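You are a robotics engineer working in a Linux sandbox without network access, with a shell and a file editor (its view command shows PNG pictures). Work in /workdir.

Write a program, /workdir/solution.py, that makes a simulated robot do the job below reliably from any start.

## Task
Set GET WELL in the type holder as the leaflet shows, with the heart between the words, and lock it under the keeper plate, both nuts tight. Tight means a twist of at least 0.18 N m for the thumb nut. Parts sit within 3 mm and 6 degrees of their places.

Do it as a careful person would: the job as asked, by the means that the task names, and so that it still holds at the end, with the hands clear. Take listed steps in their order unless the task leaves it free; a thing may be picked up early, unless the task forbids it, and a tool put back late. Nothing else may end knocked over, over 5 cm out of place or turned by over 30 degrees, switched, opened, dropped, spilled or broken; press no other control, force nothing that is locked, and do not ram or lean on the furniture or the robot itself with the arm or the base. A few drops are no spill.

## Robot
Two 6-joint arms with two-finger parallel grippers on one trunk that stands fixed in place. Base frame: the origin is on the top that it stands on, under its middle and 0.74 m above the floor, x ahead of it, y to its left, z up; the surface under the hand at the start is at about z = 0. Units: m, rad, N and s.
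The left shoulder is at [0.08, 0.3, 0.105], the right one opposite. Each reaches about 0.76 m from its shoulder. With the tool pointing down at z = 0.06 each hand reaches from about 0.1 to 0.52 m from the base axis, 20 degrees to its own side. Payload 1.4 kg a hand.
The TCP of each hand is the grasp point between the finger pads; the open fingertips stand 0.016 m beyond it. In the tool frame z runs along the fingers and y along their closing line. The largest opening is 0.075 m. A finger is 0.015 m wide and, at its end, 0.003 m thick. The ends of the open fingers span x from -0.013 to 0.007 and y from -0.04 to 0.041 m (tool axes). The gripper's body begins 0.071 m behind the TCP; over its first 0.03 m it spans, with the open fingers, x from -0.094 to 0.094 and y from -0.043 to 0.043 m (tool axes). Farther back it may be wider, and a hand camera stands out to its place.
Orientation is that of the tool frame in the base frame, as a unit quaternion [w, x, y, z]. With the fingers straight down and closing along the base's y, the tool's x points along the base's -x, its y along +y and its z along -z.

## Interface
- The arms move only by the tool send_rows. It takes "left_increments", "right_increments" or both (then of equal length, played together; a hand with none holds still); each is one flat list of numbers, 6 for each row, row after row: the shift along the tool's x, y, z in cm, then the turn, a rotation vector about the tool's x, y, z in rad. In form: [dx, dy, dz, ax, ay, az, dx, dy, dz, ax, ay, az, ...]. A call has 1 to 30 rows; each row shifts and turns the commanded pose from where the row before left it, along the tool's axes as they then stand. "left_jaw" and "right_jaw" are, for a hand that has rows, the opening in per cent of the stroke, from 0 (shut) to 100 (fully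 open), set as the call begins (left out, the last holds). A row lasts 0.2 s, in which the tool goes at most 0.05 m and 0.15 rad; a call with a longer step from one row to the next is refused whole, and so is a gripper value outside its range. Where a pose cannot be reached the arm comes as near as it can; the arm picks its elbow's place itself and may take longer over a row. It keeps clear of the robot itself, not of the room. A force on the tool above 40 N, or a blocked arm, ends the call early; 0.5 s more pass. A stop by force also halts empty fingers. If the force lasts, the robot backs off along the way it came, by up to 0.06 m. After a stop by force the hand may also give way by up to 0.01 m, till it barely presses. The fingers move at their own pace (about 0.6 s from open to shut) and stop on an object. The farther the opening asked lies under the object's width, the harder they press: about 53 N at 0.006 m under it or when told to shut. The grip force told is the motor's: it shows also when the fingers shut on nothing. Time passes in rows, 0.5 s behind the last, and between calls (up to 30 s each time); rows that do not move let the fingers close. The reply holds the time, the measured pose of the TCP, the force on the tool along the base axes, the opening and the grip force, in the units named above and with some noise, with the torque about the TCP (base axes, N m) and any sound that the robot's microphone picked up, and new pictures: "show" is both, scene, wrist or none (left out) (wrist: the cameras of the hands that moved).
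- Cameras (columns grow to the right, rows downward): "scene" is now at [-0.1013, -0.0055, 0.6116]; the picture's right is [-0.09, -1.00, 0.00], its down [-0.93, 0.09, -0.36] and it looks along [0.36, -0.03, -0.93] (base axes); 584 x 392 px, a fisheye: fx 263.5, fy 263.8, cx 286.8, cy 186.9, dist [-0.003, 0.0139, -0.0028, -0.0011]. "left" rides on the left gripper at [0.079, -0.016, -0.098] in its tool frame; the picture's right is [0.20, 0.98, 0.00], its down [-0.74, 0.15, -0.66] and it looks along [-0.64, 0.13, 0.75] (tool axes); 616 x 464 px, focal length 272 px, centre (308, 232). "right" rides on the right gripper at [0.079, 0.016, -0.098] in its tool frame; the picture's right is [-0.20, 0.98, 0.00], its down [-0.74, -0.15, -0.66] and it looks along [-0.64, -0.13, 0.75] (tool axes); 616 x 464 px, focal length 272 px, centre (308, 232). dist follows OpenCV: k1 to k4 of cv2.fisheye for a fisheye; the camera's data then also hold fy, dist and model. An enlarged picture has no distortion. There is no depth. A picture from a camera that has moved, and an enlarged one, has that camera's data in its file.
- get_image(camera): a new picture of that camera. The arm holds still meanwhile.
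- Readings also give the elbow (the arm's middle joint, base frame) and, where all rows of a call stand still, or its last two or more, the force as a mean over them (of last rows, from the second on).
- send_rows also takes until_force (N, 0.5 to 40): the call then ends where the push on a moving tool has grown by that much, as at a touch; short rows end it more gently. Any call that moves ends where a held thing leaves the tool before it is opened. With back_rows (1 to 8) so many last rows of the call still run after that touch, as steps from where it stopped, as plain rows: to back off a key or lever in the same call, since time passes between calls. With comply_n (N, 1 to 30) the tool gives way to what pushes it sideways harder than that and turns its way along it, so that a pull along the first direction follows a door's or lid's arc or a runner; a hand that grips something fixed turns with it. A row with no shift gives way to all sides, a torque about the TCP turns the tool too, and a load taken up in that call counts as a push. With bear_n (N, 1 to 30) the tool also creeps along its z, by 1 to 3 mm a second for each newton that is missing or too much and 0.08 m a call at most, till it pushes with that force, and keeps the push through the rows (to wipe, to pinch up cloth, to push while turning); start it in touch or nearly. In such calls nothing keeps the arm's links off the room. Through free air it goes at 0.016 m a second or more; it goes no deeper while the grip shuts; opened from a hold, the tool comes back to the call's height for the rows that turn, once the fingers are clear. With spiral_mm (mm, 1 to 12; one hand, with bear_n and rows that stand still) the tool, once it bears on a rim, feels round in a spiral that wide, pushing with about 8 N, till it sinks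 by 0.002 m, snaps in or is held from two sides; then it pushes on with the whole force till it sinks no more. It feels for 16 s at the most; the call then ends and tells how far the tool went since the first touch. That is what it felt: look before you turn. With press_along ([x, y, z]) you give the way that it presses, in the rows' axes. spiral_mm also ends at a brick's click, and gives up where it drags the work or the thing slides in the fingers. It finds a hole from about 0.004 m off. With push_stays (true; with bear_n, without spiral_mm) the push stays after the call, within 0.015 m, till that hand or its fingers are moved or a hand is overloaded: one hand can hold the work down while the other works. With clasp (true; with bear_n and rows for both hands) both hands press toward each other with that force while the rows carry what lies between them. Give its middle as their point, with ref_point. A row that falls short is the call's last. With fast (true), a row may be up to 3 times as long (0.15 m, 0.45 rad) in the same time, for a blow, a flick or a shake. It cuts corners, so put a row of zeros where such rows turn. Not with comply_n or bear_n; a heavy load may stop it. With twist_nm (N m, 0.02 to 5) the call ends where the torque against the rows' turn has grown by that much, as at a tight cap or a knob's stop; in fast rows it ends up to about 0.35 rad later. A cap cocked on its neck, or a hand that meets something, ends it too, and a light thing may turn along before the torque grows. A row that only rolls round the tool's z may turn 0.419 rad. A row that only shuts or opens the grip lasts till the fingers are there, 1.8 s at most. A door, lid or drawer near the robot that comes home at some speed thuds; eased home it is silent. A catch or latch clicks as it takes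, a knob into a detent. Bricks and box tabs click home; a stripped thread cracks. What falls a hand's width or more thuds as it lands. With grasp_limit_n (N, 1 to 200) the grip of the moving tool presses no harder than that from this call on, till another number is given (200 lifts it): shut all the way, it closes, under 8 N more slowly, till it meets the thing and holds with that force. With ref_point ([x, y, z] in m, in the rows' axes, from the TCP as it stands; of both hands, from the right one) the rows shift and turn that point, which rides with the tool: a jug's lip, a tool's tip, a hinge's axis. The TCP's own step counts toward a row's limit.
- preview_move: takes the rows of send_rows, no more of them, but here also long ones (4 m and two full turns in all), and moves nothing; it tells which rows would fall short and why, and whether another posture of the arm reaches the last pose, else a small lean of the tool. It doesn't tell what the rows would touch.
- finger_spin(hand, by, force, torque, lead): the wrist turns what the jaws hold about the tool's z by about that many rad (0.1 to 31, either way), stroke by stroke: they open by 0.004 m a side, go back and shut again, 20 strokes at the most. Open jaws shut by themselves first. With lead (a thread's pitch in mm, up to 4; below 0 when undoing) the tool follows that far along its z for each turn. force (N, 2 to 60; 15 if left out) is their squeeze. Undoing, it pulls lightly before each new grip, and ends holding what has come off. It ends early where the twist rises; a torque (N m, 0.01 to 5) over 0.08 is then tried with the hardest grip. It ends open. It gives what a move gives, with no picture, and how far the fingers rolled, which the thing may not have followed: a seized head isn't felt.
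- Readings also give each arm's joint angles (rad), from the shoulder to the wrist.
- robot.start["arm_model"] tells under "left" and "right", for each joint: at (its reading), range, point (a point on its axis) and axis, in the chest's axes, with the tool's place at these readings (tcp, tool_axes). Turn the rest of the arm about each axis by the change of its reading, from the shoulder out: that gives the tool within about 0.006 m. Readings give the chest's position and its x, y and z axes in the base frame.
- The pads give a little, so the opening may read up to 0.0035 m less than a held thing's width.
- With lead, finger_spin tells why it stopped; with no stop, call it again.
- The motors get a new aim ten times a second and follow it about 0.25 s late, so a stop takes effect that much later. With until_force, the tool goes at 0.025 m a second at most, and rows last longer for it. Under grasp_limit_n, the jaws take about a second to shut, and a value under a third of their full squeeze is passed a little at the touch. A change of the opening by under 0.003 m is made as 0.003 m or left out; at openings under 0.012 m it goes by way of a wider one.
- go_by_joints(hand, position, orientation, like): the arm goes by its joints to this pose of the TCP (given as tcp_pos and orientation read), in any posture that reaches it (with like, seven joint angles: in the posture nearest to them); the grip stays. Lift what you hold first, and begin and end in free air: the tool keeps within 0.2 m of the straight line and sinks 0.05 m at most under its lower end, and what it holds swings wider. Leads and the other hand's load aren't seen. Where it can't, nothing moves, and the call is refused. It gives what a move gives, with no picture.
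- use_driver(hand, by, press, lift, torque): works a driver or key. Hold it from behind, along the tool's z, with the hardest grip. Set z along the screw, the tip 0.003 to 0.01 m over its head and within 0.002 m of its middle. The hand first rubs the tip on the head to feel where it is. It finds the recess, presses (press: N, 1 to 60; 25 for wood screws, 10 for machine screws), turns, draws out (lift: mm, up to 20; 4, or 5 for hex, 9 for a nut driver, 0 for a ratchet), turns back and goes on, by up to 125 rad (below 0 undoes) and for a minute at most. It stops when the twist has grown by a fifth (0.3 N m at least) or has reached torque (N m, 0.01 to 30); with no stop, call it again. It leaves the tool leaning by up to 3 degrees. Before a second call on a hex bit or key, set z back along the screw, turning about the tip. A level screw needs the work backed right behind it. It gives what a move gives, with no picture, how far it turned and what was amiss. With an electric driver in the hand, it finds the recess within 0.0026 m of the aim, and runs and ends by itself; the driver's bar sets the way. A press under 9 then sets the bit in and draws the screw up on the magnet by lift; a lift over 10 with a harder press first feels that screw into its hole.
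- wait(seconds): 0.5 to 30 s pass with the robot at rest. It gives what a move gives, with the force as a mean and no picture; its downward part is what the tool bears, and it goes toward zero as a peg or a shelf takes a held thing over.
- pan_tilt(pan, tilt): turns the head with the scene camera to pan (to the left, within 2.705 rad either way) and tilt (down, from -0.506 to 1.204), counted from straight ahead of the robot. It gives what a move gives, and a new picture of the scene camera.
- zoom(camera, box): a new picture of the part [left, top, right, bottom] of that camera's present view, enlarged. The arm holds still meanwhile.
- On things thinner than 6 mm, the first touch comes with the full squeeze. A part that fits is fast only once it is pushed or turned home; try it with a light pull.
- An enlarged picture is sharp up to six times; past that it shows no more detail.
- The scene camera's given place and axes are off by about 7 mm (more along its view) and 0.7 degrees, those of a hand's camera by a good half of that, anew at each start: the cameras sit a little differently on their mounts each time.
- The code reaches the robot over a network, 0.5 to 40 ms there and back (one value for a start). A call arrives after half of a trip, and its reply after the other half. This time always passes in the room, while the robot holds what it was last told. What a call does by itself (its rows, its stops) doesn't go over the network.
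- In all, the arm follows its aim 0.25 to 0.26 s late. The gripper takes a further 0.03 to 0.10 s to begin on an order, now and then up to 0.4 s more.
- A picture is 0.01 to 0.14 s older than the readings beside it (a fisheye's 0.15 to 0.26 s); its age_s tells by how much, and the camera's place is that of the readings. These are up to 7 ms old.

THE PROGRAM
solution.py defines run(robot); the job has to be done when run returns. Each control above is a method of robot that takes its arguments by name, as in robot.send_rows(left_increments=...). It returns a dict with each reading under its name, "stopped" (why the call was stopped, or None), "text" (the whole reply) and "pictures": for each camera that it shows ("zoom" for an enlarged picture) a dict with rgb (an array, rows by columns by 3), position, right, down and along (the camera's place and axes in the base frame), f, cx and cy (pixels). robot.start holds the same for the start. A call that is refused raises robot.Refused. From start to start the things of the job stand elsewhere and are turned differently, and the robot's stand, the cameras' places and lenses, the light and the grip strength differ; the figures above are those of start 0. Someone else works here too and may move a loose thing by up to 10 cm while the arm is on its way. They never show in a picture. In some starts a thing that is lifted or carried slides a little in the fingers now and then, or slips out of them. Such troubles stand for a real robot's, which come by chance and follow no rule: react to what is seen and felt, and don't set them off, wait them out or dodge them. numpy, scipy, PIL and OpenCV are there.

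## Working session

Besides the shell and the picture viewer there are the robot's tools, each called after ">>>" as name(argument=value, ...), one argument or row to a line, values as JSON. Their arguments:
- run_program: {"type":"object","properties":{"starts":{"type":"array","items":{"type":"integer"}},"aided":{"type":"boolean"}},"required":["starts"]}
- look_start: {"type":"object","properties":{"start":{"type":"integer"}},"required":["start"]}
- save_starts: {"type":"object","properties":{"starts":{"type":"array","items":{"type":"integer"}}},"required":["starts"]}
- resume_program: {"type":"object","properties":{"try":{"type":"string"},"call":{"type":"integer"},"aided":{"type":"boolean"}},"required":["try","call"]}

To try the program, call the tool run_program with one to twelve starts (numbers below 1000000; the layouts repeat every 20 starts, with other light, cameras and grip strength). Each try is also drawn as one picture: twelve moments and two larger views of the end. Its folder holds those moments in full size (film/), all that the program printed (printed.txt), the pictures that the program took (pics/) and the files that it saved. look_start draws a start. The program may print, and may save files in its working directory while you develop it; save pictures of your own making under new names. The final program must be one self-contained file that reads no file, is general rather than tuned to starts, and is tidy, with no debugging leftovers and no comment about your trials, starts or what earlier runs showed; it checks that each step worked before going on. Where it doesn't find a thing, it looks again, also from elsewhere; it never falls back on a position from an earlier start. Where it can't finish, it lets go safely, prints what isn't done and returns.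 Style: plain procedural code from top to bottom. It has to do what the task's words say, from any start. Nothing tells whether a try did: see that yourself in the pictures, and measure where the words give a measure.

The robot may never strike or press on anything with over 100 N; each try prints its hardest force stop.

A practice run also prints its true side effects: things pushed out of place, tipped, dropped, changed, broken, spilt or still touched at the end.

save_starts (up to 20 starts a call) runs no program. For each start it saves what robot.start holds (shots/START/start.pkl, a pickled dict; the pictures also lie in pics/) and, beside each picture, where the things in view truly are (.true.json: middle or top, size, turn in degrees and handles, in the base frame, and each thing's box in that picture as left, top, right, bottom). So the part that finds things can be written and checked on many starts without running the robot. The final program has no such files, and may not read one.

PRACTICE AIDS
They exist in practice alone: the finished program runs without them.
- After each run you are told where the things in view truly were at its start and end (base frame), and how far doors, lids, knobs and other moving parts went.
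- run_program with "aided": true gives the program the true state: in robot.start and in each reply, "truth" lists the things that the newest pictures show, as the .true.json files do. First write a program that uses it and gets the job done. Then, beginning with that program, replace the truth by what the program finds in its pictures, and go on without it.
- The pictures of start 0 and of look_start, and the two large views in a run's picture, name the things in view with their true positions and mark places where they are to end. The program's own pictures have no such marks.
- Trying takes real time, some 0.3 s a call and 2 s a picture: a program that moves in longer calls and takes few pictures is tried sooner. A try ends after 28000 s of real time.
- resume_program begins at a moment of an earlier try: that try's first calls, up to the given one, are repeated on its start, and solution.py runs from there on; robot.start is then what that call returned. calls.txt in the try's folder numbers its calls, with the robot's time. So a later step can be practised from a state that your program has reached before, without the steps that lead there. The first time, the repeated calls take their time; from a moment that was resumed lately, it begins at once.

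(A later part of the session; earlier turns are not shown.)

```bash
cd /workdir && cat src/e_arm.py
```

```text
# ---------------------------------------------------------------- the arms

ARM_BASES = {"right": np.array([60.0, -300, 0]), "left": np.array([60.0, 300, 0])}
SHOULDER_AT, UPPER_ARM, FOREARM, WRIST = np.array([20.0, 0, 105]), 264.0, np.array([245.0, 0, 60]), 74.0
TOOL_OFFSET = np.array([44.0, 0, 166.2])
JOINT_LOW, JOINT_HIGH = np.array([[-2.4, -1.4, 0.52, -1.47, -1.45, -1.98], [2.4, 1.9, 2.95, 1.47, 1.45, 1.98]])
JOINT_FRICTION = np.array([6, 15, 14, 10, 10, 11]) * 1e-3
STROKE, TRAVEL_HEIGHT, LOAD_HEIGHT = 75.0, 95.0, 58.0
HAND_BODY = box(42, 60, -130, -66) - X * 28
HAND_POINTS = box(25, 20, 0, 0)[::2] + Z * FINGERTIP


def tool_at(arm, joints):
    """The tool's pose for swing, shoulder, elbow, wrist pitch, wrist side and roll."""
    swing, shoulder, elbow, pitch, side, roll = joints
    return (shift(arm["base"]) @ turn(Z * swing) @ shift(SHOULDER_AT) @ turn(Y * shoulder) @ shift(Z * UPPER_ARM)
            @ turn(Y * (elbow - np.pi / 2)) @ shift(FOREARM) @ turn(Y * (pitch - np.pi / 2)) @ shift(-Z * WRIST)
            @ turn(X * side) @ turn(Z * roll) @ DOWNWARD @ shift(TOOL_OFFSET))


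def polar(arm, pose):
    """A tool pose as swing, the wrist's distance from the arm's base, the tool's height, lean, side lean and roll."""
    wrist = apply(pose, -TOOL_OFFSET) - arm["base"]
    swing = np.arctan2(wrist[1], wrist[0])
    axes = turn(-Z * swing) @ pose @ DOWNWARD
    return np.array([swing, length(wrist[:2]), pose[2, 3], np.arctan2(axes[0, 2], axes[2, 2]),
                     -np.arcsin(np.clip(axes[1, 2], -1, 1)), np.arctan2(axes[1, 0], axes[1, 1])])


def from_polar(arm, place):
    swing, distance, height, lean, side, roll = place
    pose = (shift(arm["base"]) @ turn(Z * swing) @ shift(X * distance) @ turn(Y * lean) @ turn(X * side)
            @ turn(Z * roll) @ DOWNWARD @ shift(TOOL_OFFSET))
    pose[2, 3] = height
    return pose


def joints_for(arm, pose):
    """The joint angles for a tool pose; beyond its reach the arm comes out stretched."""
    swing, distance, _, lean, side, roll = polar(arm, pose)
    ahead = distance - SHOULDER_AT[0] + WRIST * np.sin(lean)
    up = apply(pose, -TOOL_OFFSET)[2] - SHOULDER_AT[2] + WRIST * np.cos(lean)
    span, forearm = np.hypot(ahead, up), length(FOREARM)
    at_shoulder = np.arccos(np.clip((UPPER_ARM ** 2 + span ** 2 - forearm ** 2) / (2 * UPPER_ARM * span), -1, 1))
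    at_elbow = np.arccos(np.clip((UPPER_ARM ** 2 + forearm ** 2 - span ** 2) / (2 * UPPER_ARM * forearm), -1, 1))
    shoulder, elbow = np.arctan2(ahead, up) - at_shoulder, np.pi - at_elbow + np.arctan2(FOREARM[2], FOREARM[0])
    return np.array([swing, shoulder, elbow, lean + np.pi - shoulder - elbow, side, roll])


def joint_room(arm, pose):
    """How far the tightest joint is from its limit at a pose."""
    joints = joints_for(arm, pose) - arm["offsets"]
    return min((joints - JOINT_LOW).min(), (JOINT_HIGH - joints).min())


def read_pose(reading, name):
    w, x, y, z = reading[name + "_orientation"]
    pose = shift(1000 * np.array(reading[name + "_tcp_pos"]))
    pose[:3, :3] = Rotation.from_quat([x, y, z, w]).as_matrix()
    return pose


def make_arm(robot, name):
    """An arm's state. Its joints truly stand at their readings plus errors, and trail their aims by lag."""
    tool, view = read_pose(robot.start, name), make_view(robot.start["pictures"][name])
    lens = {"f": view["f"], "centre": view["centre"], "size": np.array(view["rgb"].shape[1::-1])}
    return {"robot": robot, "name": name, "base": ARM_BASES[name], "reading": robot.start, "command": tool,
            "mount": inverse(tool) @ view["pose"], "lens": lens, "grid": None,
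            "offsets": np.zeros(6), "errors": np.zeros(6), "lag": np.array([-JOINT_FRICTION, JOINT_FRICTION]),
            "in_step": False, "parked": False, "load": None, "failed": []}


def joints_now(arm):
    return joints_for(arm, read_pose(arm["reading"], arm["name"]))


def tool_now(arm):
    return tool_at(arm, joints_now(arm) + arm["errors"])


def gap_now(arm):
    return 1000 * arm["reading"][arm["name"] + "_finger_gap"]


def rows_through(start, poses, longest=45.0, widest=0.14):
    """The rows that lead the commanded pose from start through the poses."""
    rows = []
    for pose in poses:
        step = difference(pose, start)
        count = int(max(length(step[:3]) / longest, length(step[3:]) / widest)) + 1
        for _ in range(count):
            rows.append(np.r_[step[:3] @ start[:3, :3] / 10, step[3:] @ start[:3, :3]] / count)
            start = nudged(start, step / count)
    return np.array(rows).reshape(-1, 6)


def send(arm, aims, rest=2, gap=None, **options):
    """Runs the arm through joint aims and lets it rest for some rows; raises if it does not get through."""
    name, poses = arm["name"], [tool_at(arm, aim) for aim in aims]
    rows = np.vstack([rows_through(arm["command"], poses), np.zeros((rest, 6))])
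    if gap is not None:
        options[name + "_jaw"] = float(np.clip(100 * gap / STROKE, 0, 100))
    arm["parked"] = False
    for part in np.array_split(rows, (len(rows) + 29) // 30):
        arm["reading"] = arm["robot"].send_rows(**{name + "_increments": part.ravel().tolist()}, **options)
        trouble = arm["reading"]["stopped"] or ("out of reach" if "out of reach" in arm["reading"]["text"] else None)
        if trouble:
            arm["command"], arm["in_step"] = read_pose(arm["reading"], name), False
            raise RuntimeError(f"the {name} arm stopped: {trouble}")
    arm["command"] = poses[-1] if poses else arm["command"]


def get_in_step(arm):
    """Makes the commanded pose known again, by a move that sets it outright. Needs free air."""
    name, reading = arm["name"], arm["reading"]
    arm["command"] = read_pose(reading, name)
    arm["reading"] = arm["robot"].go_by_joints(hand=name, position=reading[name + "_tcp_pos"],
                                               orientation=reading[name + "_orientation"],
                                               like=reading[name + "_joint angles"])
    arm["in_step"] = True


def follow(arm, poses, share=1.0, learn=True, **options):
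    """Moves the tool through the poses, aiming each joint ahead by as much as its friction holds it back."""
    before, aim = joints_now(arm), joints_for(arm, arm["command"])
    middle, half = arm["lag"].mean(0), (arm["lag"][1] - arm["lag"][0]) / 2
    aims, reached, ways = [], before, np.zeros(6)
    for pose in poses:
        goal = joints_for(arm, pose) - arm["errors"]
        moving = np.abs(goal - reached) > 0.001
        ways = np.where(moving, np.sign(goal - reached), ways)
        aim, reached = np.where(moving, goal + middle + share * half * ways, aim), np.where(moving, goal, reached)
        aims.append(aim)
    send(arm, aims, **options)
    if learn:
        after = joints_now(arm)
        for side, way in enumerate((-1, 1)):
            stuck = way * (after - before) < 0.0015
            known = (ways == way) & (~stuck | (way * (aim - after - arm["lag"][side]) > 0))
            arm["lag"][side] += known * np.where(stuck, 1.0, 0.6) * (aim - after - arm["lag"][side])
        width = np.clip(arm["lag"][1] - arm["lag"][0], 0.8 * JOINT_FRICTION, 3.5 * JOINT_FRICTION)
        arm["lag"] = np.clip(arm["lag"].mean(0), -0.04, 0.04) + np.outer([-0.5, 0.5], width)


def line(start, end, step=15.0):
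    way = difference(end, start)
    count = int(max(length(way[:3]) / step, length(way[3:]) / 0.08)) + 1
    return [nudged(start, way * k / count) for k in range(1, count + 1)]


def farthest(pose, other, points):
    """The most that any of the points differs between two poses."""
    return length(apply(pose, points) - apply(other, points)).max()


def least_correction(arm, target, points):
    """The tool's pose after the smallest turn of the joints that brings its points about to their target."""
    joints = joints_now(arm) + arm["errors"]
    here = apply(tool_at(arm, joints), points).ravel()
    slopes = np.array([apply(tool_at(arm, joints + step), points).ravel() - here for step in 1e-4 * np.eye(6)]) / 1e-4
    damping = len(points) * np.diag([25.0, 25, 25, 12, 12, 4]) ** 2
    return tool_at(arm, joints + np.linalg.solve(slopes @ slopes.T + damping, slopes @ (apply(target, points).ravel() - here)))


def move_to(arm, target, within=1.0, points=HAND_POINTS, **options):
    """Moves the tool straight through free air, and corrects it till the points of the tool are within bounds."""
    follow(arm, line(tool_now(arm), target), 0.8, **options)
    for count in range(4):
        if farthest(tool_now(arm), target, points) < within:
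            break
        if count and farthest(tool_now(arm), target, points) > 8:
            raise RuntimeError(f"something is in the way of the {arm['name']} hand")
        follow(arm, [least_correction(arm, target, points)])


def press_to(arm, target):
    """Moves the tool slowly toward a pose that it may not reach for what it meets."""
    follow(arm, line(tool_now(arm), target, 2.5), 0.8, learn=False)


def come_down(arm, target, height):
    """Lowers the tool onto a pose from a height above it.

    Each joint arrives from the same side every time, so that its play and friction repeat themselves.
    """
    above, here = shift(Z * height) @ target, tool_now(arm)
    lifted, top = shift(Z * max(above[2, 3] - here[2, 3], 0)) @ here, joints_for(arm, above)
    aside = tool_at(arm, top + np.where(joints_for(arm, target) < top - 0.0005, 0.008, -0.008))
    follow(arm, 2 * [lifted] + line(lifted, aside) + 2 * [aside] + 3 * [above] + line(above, target, 2.5), learn=False)


def route(arm, start, end):
    """Tool poses from start to end, with the hand and its load clear above the things and well away from the arm's own base."""
    first, last, load = polar(arm, start), polar(arm, end), arm["load"]
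    height = max(first[2], last[2], TRAVEL_HEIGHT)
    corners = [first, np.r_[first[:2], height, first[3:]], np.r_[first[0], max(first[1], 230), height, first[3:]],
               np.r_[last[0], max(last[1], 230), height, last[3:]], np.r_[last[:2], height, last[3:]], last]
    poses = []
    for here, there in zip(corners, corners[1:]):
        way = np.abs(there - here)
        spin = abs((there - here)[[0, 5]].sum()) + way[3] + way[4]
        for share in np.linspace(0, 1, int(np.ceil(max((450 * way[0] + way[1] + way[2]) / 35, spin / 0.11))) + 1)[1:]:
            place = here + share * (there - here)
            leaning = (from_polar(arm, place - lean * np.eye(6)[3]) for lean in np.arange(0, place[3] - there[3] + 0.6, 0.03))
            pose = next((pose for pose in leaning if joint_room(arm, pose) >= 0), from_polar(arm, place))
            if load is not None and way[2] == 0:
                pose[2, 3] += max(LOAD_HEIGHT - apply(pose @ load["held"], CORNERS[load["kind"]])[:, 2].min(), 0)
            poses.append(pose)
    return poses + [end]


def clear_of_itself(arm, target, further=()):
    """Asks the robot whether the arm can travel to a pose, and from there through further ones."""
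    way = route(arm, tool_now(arm), target)
    poses = way[::-len(way) // 20][::-1] + list(further)
    aims = [tool_at(arm, joints_for(arm, pose) - arm["errors"]) for pose in poses]
    rows = rows_through(arm["command"], aims, np.inf, np.inf)
    reply = arm["robot"].preview_move(**{arm["name"] + "_increments": rows.ravel().tolist()})
    return "fall short" not in reply["text"]


def travel(arm, target, **options):
    arm["errors"] = arm["offsets"]
    follow(arm, route(arm, tool_now(arm), target), 0.8, **options)


def park(arm):
    """Swings the arm aside, away from the other one."""
    travel(arm, from_polar(arm, [1.2 * np.sign(arm["base"][1]), 240, 150, -0.1, 0, 0]))
    arm["parked"] = True


def set_gap(arm, gap, **options):
    send(arm, [], rest=4, gap=gap, **options)
    return gap_now(arm)


# ---------------------------------------------------------------- the hand cameras

def look(arm):
    """A picture from the hand's camera. Where the mat's grid shows, it corrects the arm's errors at this place."""
    reply = arm["robot"].get_image(camera=arm["name"])
    view = make_view(reply["pictures"][arm["name"]])
    view["pose"] = tool_now(arm) @ arm["mount"]
    guess = inverse(arm["grid"]) @ view["pose"]
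    seen = grid_pose(view, guess)
    if seen is not None:
        seen[:2, 3] = guess[:2, 3] + wrap(seen[:2, 3] - guess[:2, 3], GRID)
        if length(difference(seen, guess) / [9, 9, 7, 0.05, 0.05, 0.05]) < 1:
            view["pose"] = arm["grid"] @ seen
            arm["errors"] = joints_for(arm, view["pose"] @ inverse(arm["mount"])) - joints_now(arm)
    return view


def look_closely(arm, point, half_width):
    """An enlarged picture from the hand's camera that takes in so much to either side of a point."""
    whole, size = {**arm["lens"], "pose": tool_now(arm) @ arm["mount"]}, arm["lens"]["size"]
    half = size / 2 * np.clip(2 * half_width * whole["f"] / length(point - whole["pose"][:3, 3]) / size[1], 0.17, 1)
    middle = np.clip(project(whole, point), half, size - half)
    reply = arm["robot"].zoom(camera=arm["name"], box=np.round(np.r_[middle - half, middle + half]).astype(int).tolist())
    view = make_view(reply["pictures"]["zoom"])
    view["pose"] = whole["pose"]
    return view


def hand_solids(arm):
    return [apply(tool_now(arm), corners) for corners in finger_shape(gap_now(arm))["solids"] + [HAND_BODY]]


def find_fingers(arm):
    """Corrects the camera's place on the hand by where it sees the open fingers; says whether it saw them."""
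    view = {**look_closely(arm, apply(tool_now(arm), Z * 2), 42), "pose": arm["mount"]}
    spread = [6, 6, 6, 0.002, 0.002, 0.002]
    pose, score = search_edges(view, finger_shape(gap_now(arm)), np.eye(4), spread, lattice(1.5, 12, 12, 12), tries=12)
    if score > 0.6:
        arm["mount"] = inverse(pose) @ arm["mount"]
    return score > 0.6


def fit_arm(arm, sightings):
    """Finds the joints' offsets, the camera's turn on its mount and the grid's place from sightings of the grid."""
    def unpack(values):
        return np.r_[0, values[:5]], turn(values[5:8]) @ arm["mount"], standing(*values[8:10], 0, values[10])

    def gaps(values):
        offsets, mount, grid = unpack(values)
        return np.array([difference(inverse(grid) @ tool_at(arm, joints + offsets) @ mount, seen)
                         for joints, seen in sightings])

    def misfit(values, sideways):
        found = gaps(values)
        found[:, :2] = sideways * wrap(found[:, :2], GRID)
        doubts = [0.015, 0.015, 0.025, 0.03, 0.035, 0.006, 0.006, 0.006]
        return np.r_[(found / [1.3, 1.3, 1, 0.006, 0.006, 0.006]).ravel(), values[:8] / doubts]

    def solve(values, sideways):
        return least_squares(misfit, values, args=(sideways,), loss="soft_l1", x_scale="jac", max_nfev=12)

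    level, fits = solve(np.zeros(11), 0).x, []
    for roll in np.arange(-0.09, 0.1, 0.03):
        values = level + roll * np.isin(np.arange(11), (4, 10))
        values[8:10] += np.angle(np.exp(2j * np.pi * gaps(values)[:, :2] / GRID).sum(0)) * GRID / (2 * np.pi)
        fits.append(solve(values, 1))
    arm["offsets"], arm["mount"], arm["grid"] = unpack(min(fits, key=lambda fit: fit.cost).x)
    arm["errors"] = arm["offsets"]


def calibrate(arm):
    """Learns how far the arm and its camera truly are from their readings, by looking at the mat from several poses."""
    inward = -np.sign(arm["base"][1])
    places = [(0.3, 330, 115, 0, 0, 0.3), (0.5, 400, 110, -0.3, 0, -0.9), (0.85, 390, 110, -0.1, 0, 0),
              (0.9, 290, 115, 0, 0.25, 0.7), (0.6, 330, 110, 0, 0, 1.5), (0.35, 240, 130, -0.1, -0.2, 0.8),
              (0.75, 240, 110, 0, 0, -0.3), (0.7, 350, 150, -0.3, 0, 0.6), (1.0, 350, 105, 0, 0, -0.8),
              (0.15, 300, 120, 0, 0, 1.0)]
    sightings, fingers = [], False
    for place in places:
        travel(arm, from_polar(arm, np.array(place) * [inward, 1, 1, 1, inward, inward]), gap=STROKE)
        fingers = fingers or find_fingers(arm)
        view = make_view(arm["robot"].get_image(camera=arm["name"])["pictures"][arm["name"]])
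        seen = grid_pose(view, tool_now(arm) @ arm["mount"])
        sightings += [] if seen is None else [(joints_now(arm), seen)]
        if fingers and len(sightings) >= 7:
            break
    if not fingers or len(sightings) < 4:
        raise RuntimeError(f"the {arm['name']} camera does not show its fingers and the mat's grid")
    fit_arm(arm, sightings)
```

```bash
cd /workdir && cat src/d_find.py src/f_survey.py
```

```text
# ---------------------------------------------------------------- finding the things in a picture

def tilted(angles, axes=1, spin=4):
    """Turns that tilt a thing by the angles (in degrees) about so many of its level axes, at every heading."""
    ways = [np.array([np.sin(a), np.cos(a), 0]) for a in np.arange(axes) * np.pi / axes]
    tilts = np.array([turn(way * angle * DEGREE) for angle in angles for way in ways])
    return (np.array([turn(Z * a) for a in np.arange(0, 360, spin) * DEGREE])[:, None] @ tilts).reshape(-1, 4, 4)


# How a thing may rest, the commonest way first: the turns, how many to try, how far the tilt may differ, and a bonus.
RESTING = {
    "block": [(tilted([0]), 2, 0.015, 0.06), (tilted([14, 28], 6), 5, 0.15, 0), (tilted([90]), 2, 0.04, 0.03),
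              (tilted([90, 107]) @ turn(Z * np.pi / 2), 2, 0.08, 0.02), (tilted([180]), 2, 0.03, 0.03),
              (tilted(range(42, 170, 14), 12, 8), 8, 0.2, 0)],
    "nut": [(tilted([0], spin=360), 1, 0.02, 0.06), (tilted([180], spin=360), 1, 0.02, 0.03),
            (tilted([56, 90]), 3, 0.05, 0.02), (tilted(range(15, 170, 15), spin=10), 5, 0.2, 0)]}
CLEAR_MERITS = {"block": 2.05, "nut": 1.75}
SIGN_STEP, MAP_STEP = 0.4, 2.0
SIGNS = sign_masks(SIGN_STEP)


def colour_masks(view, kind):
    """Masks of the pixels that may show a block's brass, or a nut's dark grey at several limits of brightness."""
    scale = view["f"] / view["pose"][2, 3]
    red, green, blue = colours(view, 1.0 if kind == "block" else 1.5)
    if kind == "block":
        yellow = np.log(np.maximum(green, 0.75 * red) / blue)
        brass = (yellow > np.clip(np.median(yellow), 0, 0.3) + 0.33) & (red > 0.6 * green)
        brass = cv2.morphologyEx(brass.astype(np.uint8), cv2.MORPH_OPEN, square(0.6 * scale))
        return [cv2.morphologyEx(brass, cv2.MORPH_CLOSE, square(1.5 * scale)) > 0]
    greenness, warmth = hues(view)
    grey = (greenness < 0.12) & (np.abs(warmth) < 0.45)
    masks = [green < np.where(grey, limit, share * limit) for share in (0, 0.3) for limit in (110, 80, 58, 42)]
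    return [cv2.morphologyEx(mask.astype(np.uint8), cv2.MORPH_OPEN, square(3 * scale + 1)) > 0 for mask in masks]


def widths_of(view, pixels):
    """The least and the greatest width of a patch, if it lies just above the table."""
    middle = pixels.mean(0)
    distance = length(on_level(view, middle, 17) - view["pose"][:3, 3]) * unit(camera_rays(view, middle))[2] ** 1.5
    return np.sort(cv2.minAreaRect(pixels.astype(np.float32))[1]) * distance / view["f"]


def patches(view, kind, covering):
    """The pixels of each patch that is coloured and sized like things of a kind, leaving out what the solids cover."""
    covered = cv2.dilate(outline_mask(view, covering).astype(np.uint8), square(2.5 * view["f"] / view["pose"][2, 3])) > 0
    narrowest, shortest, longest = {"block": (10, 16, 85), "nut": (14, 22, 48)}[kind]
    found = []
    for mask in colour_masks(view, kind):
        for pixels in pieces(mask & ~covered, 40):
            width, size = widths_of(view, pixels)
            compact = len(pixels) > 0.2 * cv2.contourArea(cv2.convexHull(pixels.astype(np.int32)))
            again = any(length(pixels.mean(0) - other.mean(0)) < 0.2 * len(other) ** 0.5 and len(pixels) > 0.85 * len(other)
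                        for other in found)
            if width > narrowest and shortest < size < longest and compact and not again and in_picture(view, pixels, 0).all():
                found.append(pixels)
    return found


def outline_guesses(view, kind, pixels, turns, count, highest):
    """The poses, out of the given turns and up to a height above the table, whose outlines are most like a patch."""
    ways = np.c_[np.cos(np.arange(24) * np.pi / 12), np.sin(np.arange(24) * np.pi / 12)]
    corners = (CORNERS[kind] - MIDDLES[kind]) @ turns[:, :3, :3].transpose(0, 2, 1)
    heights, middle = MAT_TOP / 2 + 1 - corners[..., 2].min(1, keepdims=True), pixels.mean(0, keepdims=True)
    outlines = ((project(view, corners + on_level(view, middle, heights)[:, None]) - middle) @ ways.T).max(1)
    outline, drops = ((pixels - middle) @ ways.T).max(0), view["pose"][2, 3] - heights
    scales = np.clip(outline.mean() / outlines.mean(1, keepdims=True), 1, drops / (drops - highest))
    miss = outline - scales * outlines
    offsets = miss @ ways / 12
    errors = (miss - offsets @ ways.T).std(1)
    poses = turns.copy()
    poses[:, :3, 3] = on_level(view, middle + offsets, view["pose"][2, 3] - drops / scales) - turns[:, :3, :3] @ MIDDLES[kind]
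    guesses = []
    for _ in range(count):
        guesses.append(poses[errors.argmin()])
        alike = (np.abs(poses[:, :3, 0] @ guesses[-1][:3, 0]) > 0.97) & (poses[:, :3, 2] @ guesses[-1][:3, 2] > 0.97)
        errors[alike] = np.inf
    return guesses


def facing(view, pose):
    """How squarely a block's face is turned to the camera, from -1 to 1."""
    return unit(view["pose"][:3, 3] - apply(pose, Z * BLOCK_TOP)) @ pose[:3, 2]


def read_sign(view, pose):
    """The sign on a block's face, how well it matches, and the block's pose turned to the sign's top."""
    if facing(view, pose) < 0.3:
        return None, 0.0, pose
    face = pose @ shift(Z * (BLOCK_TOP + 0.5))
    _, green, blue = (np.log(flat_picture(view, colour, face, 8, 9, SIGN_STEP) + 2) for colour in colours(view, 0.6))
    eye = apply(inverse(face), view["pose"][:3, 3])
    relief, blur = eye[:2] / eye[2] * [1, -1] / SIGN_STEP, max(1.0, 0.9 * length(eye) / view["f"] / SIGN_STEP)
    matches = []
    for (name, mask), half_turns in itertools.product(SIGNS.items(), (0, 1)):
        mask = np.rot90(mask, 2 * half_turns).astype(np.float32)
        mask = np.max([cv2.warpAffine(mask, np.c_[np.eye(2), share * relief], mask.shape[::-1]) for share in (-0.5, 0, 0.5)], 0)
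        pattern = cv2.GaussianBlur(mask, (0, 0), blur)[3:-3, 2:-2].copy()
        match = max(cv2.matchTemplate(ink, pattern, cv2.TM_CCOEFF_NORMED).max() for ink in (-green, 0.7 * blue - green))
        matches.append((float(match), name, half_turns))
    match, name, half_turns = max(matches)
    return (name, match, pose @ turn(Z * np.pi * half_turns)) if match > 0.72 else (None, 0.0, pose)


def fit_thing(view, kind, pose, spread, reach, others):
    """A sighting of a thing near a pose: its pose, its sign, and a merit for how well the picture bears them out."""
    if reach > 3:
        pose, score = search_edges(view, SHAPES[kind], pose, spread, lattice(2, reach, reach, 0), others=others, tries=2)
    else:
        pose, score = fit_edges(view, SHAPES[kind], pose, spread, reach, others)
    sign, match, pose = read_sign(view, pose) if kind == "block" and score > 0.3 else (None, 0.0, pose)
    blank = kind == "block" and sign is None and facing(view, pose) > 0.5
    return {"kind": kind, "pose": pose, "sign": sign, "match": match, "score": score,
            "merit": score + 0.4 * match - 0.15 * blank + 0.9}


def overlap(view, pixels, corners):
    """How much of a patch and of the outline of some corners is common to both."""
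    patch, outline = np.zeros(view["rgb"].shape[:2], np.uint8), outline_mask(view, [corners])
    cv2.fillConvexPoly(patch, cv2.convexHull(pixels.astype(np.int32)), 1)
    return (outline & (patch > 0)).sum() / (outline | (patch > 0)).sum()


def best_of(fits):
    return max(fits, key=lambda fit: fit["merit"])


def fit_patch(view, kind, pixels, others):
    """The block or nut that a patch shows, in whatever way it rests; from near, also on top of other things."""
    fits, near = [], view["pose"][2, 3] < 400
    for highest, (turns, count, sway, bonus) in itertools.product((0, 40) if near else (0,), RESTING[kind][:6 if near else -1]):
        for guess in outline_guesses(view, kind, pixels, turns, count, highest):
            fit = fit_thing(view, kind, guess, [4, 4, 3 + highest / 20, sway, sway, 0.15], 1.3 if kind == "block" else 8, others)
            fit["merit"] += overlap(view, pixels, apply(fit["pose"], CORNERS[kind])) - 0.9 + bonus - highest / 1000
            fits.append(fit)
        if best_of(fits)["merit"] > CLEAR_MERITS[kind]:
            break
    return best_of(fits)


def fit_touching(view, kind, pixels, covering, others):
    """The things that a patch shows: one, or several blocks that touch, which are peeled off one by one."""
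    size = widths_of(view, pixels)[1]
    whole = [fit_patch(view, kind, pixels, others)] if size < 50 else []
    if kind == "nut" or size < 30 or (whole and whole[0]["merit"] > 1.55):
        return whole
    along = pixels @ np.linalg.eigh(np.cov(pixels.T))[1][:, 1]
    along = (along - along.min()) / np.ptp(along) * size
    first = best_of([fit_patch(view, kind, end, others) for depth in (18, 25) for end in (pixels[along < depth], pixels[along > size - depth])])
    if first["merit"] < max([1.3] + [fit["merit"] for fit in whole]):
        return whole
    hull, covering = cv2.convexHull(pixels.astype(np.float32)), covering + solids_of([first])
    rests = [rest for rest in patches(view, kind, covering) if cv2.pointPolygonTest(hull, rest.mean(0), False) > 0]
    return [first] + [fit for rest in rests if len(rest) < 0.85 * len(pixels)
                      for fit in fit_touching(view, kind, rest, covering, others + solids_of([first]))]


def one_each(fits):
    """The sightings that are worth noting, only the best where several show the same thing."""
    fits = sorted((fit for fit in fits if fit["merit"] > 1.3 and -8 < middle_of(fit)[2] < 70), key=lambda fit: -fit["merit"])
    return [fit for k, fit in enumerate(fits) if all(length(middle_of(fit) - middle_of(other)) > 14 for other in fits[:k])]


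def things_in(view, hand=(), known=(), near=None):
    """The blocks and nuts that a picture shows besides the hand and the known things; all, or those about a point."""
    fits = []
    for kind in ("block", "nut"):
        covering = [*hand, *solids_of([thing for thing in known if thing["kind"] == kind])]
        for pixels in patches(view, kind, covering):
            if near is None or length(on_level(view, pixels, near[2]) - near).min() < 28:
                fits += fit_touching(view, kind, pixels, covering, [*hand, *solids_of(known)])
    return one_each(fits)


def fit_plate(view, about, others):
    """The keeper plate near a pose: on its rest, on the mat, or lying across other things."""
    fits = []
    lying = [standing(*about[:2, 3], height, heading(about)) @ turn(Y * slope) for height, slope in
             ((15, 0), (6, 0), (30, 0), (42, 0), (15, 0.07), (15, -0.07), (28, 0.17), (28, -0.17), (38, 0.08), (38, -0.08))]
    for pose in [about] + lying:
        pose, score = search_edges(view, PLATE, pose, [20, 20, 5, 0.1, 0.1, 0.05], lattice(2.5, 25, 25, 0),
                                   np.arange(-3, 4) * DEGREE, others)
        fits.append({"kind": "plate", "pose": pose, "sign": None, "match": 0.0, "score": score, "merit": score + 1})
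        if score > 0.7:
            break
    return best_of(fits)


def top_view(views, level):
    """The pictures joined into one of a level plane, as a camera would see it from far above."""
    top = {"f": 1e5 / MAP_STEP, "centre": np.array([279.5, 159.5]),
           "pose": standing(280, -140, 1e5 + level, np.pi / 2) @ DOWNWARD, "rgb": np.zeros((320, 560, 3), np.uint8)}
    points = on_level(top, np.dstack(np.meshgrid(np.arange(560), np.arange(320))), level)
    best = np.ones(points.shape[:2])
    for view in views:
        pixels = project(view, points)
        off_centre = np.abs(2 * pixels / view["rgb"].shape[1::-1] - 1).max(-1)
        top["rgb"][off_centre < best] = sample(view["rgb"], pixels)[off_centre < best]
        best = np.minimum(best, off_centre)
    return top


def find_bar(top, mask, level, size, widest):
    """The pose of the long piece of a mask that is nearest to a size, or None."""
    bars = []
    for pixels in pieces(cv2.morphologyEx(mask.astype(np.uint8), cv2.MORPH_CLOSE, square(3)), 60):
        middle, sides, angle = cv2.minAreaRect(on_level(top, pixels, level)[:, :2].astype(np.float32))
        angle = angle * DEGREE + (np.pi / 2 if sides[1] > sides[0] else 0)
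        if abs(max(sides) - size) < 0.25 * size and min(sides) < widest:
            bars.append((abs(max(sides) - size), standing(*middle, level, angle)))
    return min(bars, key=lambda bar: bar[0])[1] if bars else None


def find_holder_and_plate(views):
    """Where the scene's pictures show the holder, by its red stripe, and the blue plate, as far as they show them."""
    top = top_view(views, HOLDER_TOP)
    red, green, blue = colours(top, 0.5)
    stripe = find_bar(top, (red > 1.45 * green) & (red > 1.35 * blue), HOLDER_TOP, 180, 14)
    plate = find_bar(top, (blue > 1.5 * red) & (blue > 1.25 * green), REST_TOP + PLATE_THICKNESS, 236, 65)
    found = {} if plate is None else {"plate": plate @ shift(-Z * PLATE_THICKNESS)}
    if stripe is not None:
        mat, sides = mat_mask(top).astype(np.float32), [stripe @ turn(Z * angle) @ shift(Y * 32.5) for angle in (0, np.pi)]
        found["holder"] = min(sides, key=lambda side: flat_picture(top, mat, side, 110, 14, MAP_STEP).mean())
    return found


# ---------------------------------------------------------------- keeping track of the things
#
# A thing has a kind, a pose and perhaps a sign. "seat" is its pose in the holder once it has been set there,
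# "seen_by" the arm whose camera last saw it from near, and "taken" marks one that a hand has already held.

BEHIND_ARM = [(160, -420, 20), (200, -300, 20), (150, -170, 20)]
OVER_TABLE = [(250, -550, 20), (370, -400, 20), (380, -150, 20), (190, 0, 20), (380, 100, 20), (200, 200, 20), (260, 400, 20)]


def make_thing(kind, pose):
    return {"kind": kind, "pose": pose, "sign": None, "match": 0.0, "merit": 0.0,
            "seat": None, "seen_by": None, "taken": False, "looks": 0, "rounds": 0}


def loose(world, kind):
    return [thing for thing in world["things"] if thing["kind"] == kind and thing["seat"] is None]


def seated(world):
    return [thing for thing in world["things"] if thing["seat"] is not None]


def besides(things, thing):
    return [other for other in things if other is not thing]


def forget(world, thing):
    world["things"] = besides(world["things"], thing)


def landmarks(world, but=None):
    """The things that hide others and are no loose blocks or nuts."""
    return besides([thing for thing in world["things"] if thing["seat"] is not None or thing["kind"] in ("holder", "plate")], but)


def holder_solids(world, but=None):
    """The holder's body and all that sits in it."""
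    return solids_of([world["holder"]])[:1] + solids_of(besides(seated(world), but))


def move_holder(world, pose):
    """Notes the holder's pose, and that of all that sits in it."""
    world["holder"]["pose"] = pose
    for thing in seated(world):
        thing["pose"] = pose @ thing["seat"]


def is_on_holder(world, thing):
    return (np.abs(apply(inverse(world["holder"]["pose"]), middle_of(thing))[:2]) < [128, 40]).all()


def is_clear(sighting):
    return sighting["score"] > 0.55 and sighting["merit"] > 1.5


def note(world, sighting, arm=None):
    """Notes a sighting of a block or a nut, from afar or by an arm from near; it renews what is known of the same thing."""
    kind, middle, seen_by = sighting["kind"], middle_of(sighting), arm["name"] if arm and is_clear(sighting) else None
    if middle[0] > 590 or (is_on_holder(world, sighting) and sighting["merit"] < 1.6 and not seen_by):
        return
    for thing in sorted(world["things"], key=lambda thing: length(middle_of(thing) - middle)):
        distinct = thing["seat"] is not None or (seen_by and thing["seen_by"] == seen_by) or thing["sign"] != sighting["sign"]
        if thing["kind"] == kind and length(middle_of(thing) - middle) < (14 if distinct else 24):
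            if thing["seat"] is None and (seen_by or (not thing["seen_by"] and sighting["merit"] > thing["merit"])):
                thing.update(sighting, seen_by=seen_by)
            return
    world["things"].append({**make_thing(kind, sighting["pose"]), **sighting, "seen_by": seen_by})


def make_way(world, arm=None):
    """Parks every arm but the one that is to work."""
    for other in world["arms"].values():
        if other is not arm and not other["parked"]:
            park(other)


def nearest_arm(world, point):
    return min(world["arms"].values(), key=lambda arm: length(point - arm["base"]) + 150 * (arm["name"] == "left"))


def lookouts(world, arm, point):
    """Takes the hand to where its camera looks steeply down on a point, from one side after the other."""
    swing = np.arctan2(*(point - arm["base"])[1::-1])
    make_way(world, arm)
    for roll in (0, 1.5, -1.5):
        axes = [turn(Z * swing) @ turn(Y * lean) @ turn(Z * roll) @ DOWNWARD for lean in np.arange(0, -0.8, -0.1)]
        tools = [shift(point) @ way @ shift(-Z * 105) for way in axes]
        tools = [tool for tool in tools if joint_room(arm, tool) > 0.05 and polar(arm, tool)[1] > 140]
        if tools and clear_of_itself(arm, tools[0]):
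            travel(arm, tools[0], gap=STROKE)
            yield look(arm)


def filled_holder(world, view):
    """The shape of the holder with the blocks and the plate that sit in it, as a camera sees them past one another."""
    parts, back = [world["holder"]] + seated(world), inverse(world["holder"]["pose"])
    return make_shape([placed(back @ part["pose"], visible_edges(view, SHAPES[part["kind"]], part["pose"], solids_of(besides(parts, part))))
                       for part in parts if part["kind"] != "nut"])


def fit_holder(world, arm, view, reach):
    """Finds the holder in a picture, most likely within a reach of where it was; says whether it is there."""
    holder, shape = world["holder"], filled_holder(world, view)
    others = hand_solids(arm) + solids_of([thing for thing in world["things"] if thing["taken"] and thing["seat"] is None])
    spread, reach = [3, 3, 1, 0.005, 0.005, 0.02], reach if holder["seen_by"] == arm["name"] else 40
    (pose, score), rival = fit_edges(view, shape, holder["pose"], spread, min(reach, 2.5), others), 0
    if reach > 5 or score < 0.65:
        reach = max(4 * reach, 5) if reach < 5 else reach
        angles = np.arange(-5, 6) if reach > 20 else np.arange(-2, 3)
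        found = search_edges(view, shape, holder["pose"], [20, 20, 1.5, 0.006, 0.006, 0.05],
                             lattice(min(reach / 5, 2.5), reach, reach, 0), angles * DEGREE, others, 6)
        pose, score = found if found[1] > score else (pose, score)
        pockets_off = [pose @ shift(X * count * POCKET_PITCH) for count in (-2, -1, 1, 2)]
        rival = max(fit_edges(view, shape, other, spread, 1.5, others)[1] for other in pockets_off)
    seen = score > max(0.5, rival - 0.05)
    if seen:
        holder["seen_by"] = arm["name"]
        move_holder(world, pose)
    return seen


def find_holder(world):
    """Finds the holder exactly, from where a hand camera sees the whole of it."""
    middle = middle_of(world["holder"])
    arm = nearest_arm(world, middle)
    make_way(world, arm)
    swing = np.arctan2(*(middle - arm["base"])[1::-1])
    travel(arm, from_polar(arm, [swing, min(length(middle - arm["base"]) + 55, 380), 150, -0.15, 0, -swing]))
    views = itertools.chain([look(arm)], lookouts(world, arm, middle))
    if not any(fit_holder(world, arm, view, 30) for view in views):
        raise RuntimeError("the type holder is not where the scene camera shows it")


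def scene_views(world):
    """Enlarged pictures from the scene camera that together take in the whole table."""
    make_way(world)
    whole = world["robot"].pan_tilt(pan=0.0, tilt=1.1)["pictures"]["scene"]
    views = []
    for x, y in itertools.product((110, 390), (-560, -330, -100, 110, 300)):
        ray = apply(inverse(camera_pose(whole)), [x, y, 10])
        pixel = np.array([whole["cx"], whole["cy"]]) + whole["f"] * np.arctan2(length(ray[:2]), ray[2]) * unit(ray[:2])
        reply = world["robot"].zoom(camera="scene", box=np.round(np.r_[pixel - 56, pixel + 56]).astype(int).tolist())
        views.append(make_view(reply["pictures"]["zoom"]))
    return views


def survey(world):
    """Notes all that the scene camera shows, and the free spots of the mat. The holder tells how far that camera is off."""
    views, holder = scene_views(world), world["holder"]
    shown = find_holder_and_plate(views)
    if not holder["seen_by"]:
        if "holder" not in shown:
            raise RuntimeError("the type holder is not to be seen")
        move_holder(world, shown["holder"])
        find_holder(world)
        world["scene_shift"] = shift((holder["pose"] - shown["holder"])[:3, 3] * [1, 1, 0])
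    if "plate" in shown and not any(thing["kind"] == "plate" for thing in world["things"]):
        world["things"].append(make_thing("plate", world["scene_shift"] @ shown["plate"]))
    views = [{**view, "pose": world["scene_shift"] @ view["pose"]} for view in views]
    for view in views:
        for sighting in things_in(view, known=seated(world)):
            note(world, sighting)
    top = top_view(views, MAT_TOP)
    room = cv2.distanceTransform(np.pad(mat_mask(top), 1).astype(np.uint8), cv2.DIST_L2, 5)[1:-1, 1:-1] * MAP_STEP
    world["spots"] = list(on_level(top, np.argwhere(room[::8, ::8] > 42)[:, ::-1] * 8.0, MAT_TOP))


def glance_at_holder(world, arm, view):
    """Renews the holder's pose from a picture, if that shows it from near."""
    middle = middle_of(world["holder"])
    if in_picture(view, project(view, middle)) and length(middle - view["pose"][:3, 3]) < 280:
        fit_holder(world, arm, view, 3)


def look_about(world, arm, view, point=None, reach=np.inf):
    """Looks closely at the patches in the hand camera's view that it hasn't yet accounted for: at all, or those about a point."""
    hand, eye, spots = hand_solids(arm), view["pose"][:3, 3], []
    glance_at_holder(world, arm, view)
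    for kind in ("block", "nut"):
        known = [thing for thing in world["things"] if thing["seat"] is not None or thing["seen_by"] == arm["name"]]
        covering = solids_of([thing for thing in known if thing["kind"] in (kind, "block")])
        for pixels in patches(view, kind, hand + covering):
            spot = on_level(view, pixels.mean(0), 17)
            new = all(length(spot - other) > 15 for other in spots)
            if new and length(spot - eye) < 380 and (point is None or length(spot - point) < reach):
                spots.append(spot)
                for sighting in things_in(look_closely(arm, spot, 45), hand, landmarks(world), spot):
                    note(world, sighting, arm)


def look_round(world, point, sides):
    """Looks about a point with a hand camera, from so many sides."""
    arm = nearest_arm(world, point)
    for view in itertools.islice(lookouts(world, arm, point), sides):
        look_about(world, arm, view)
```

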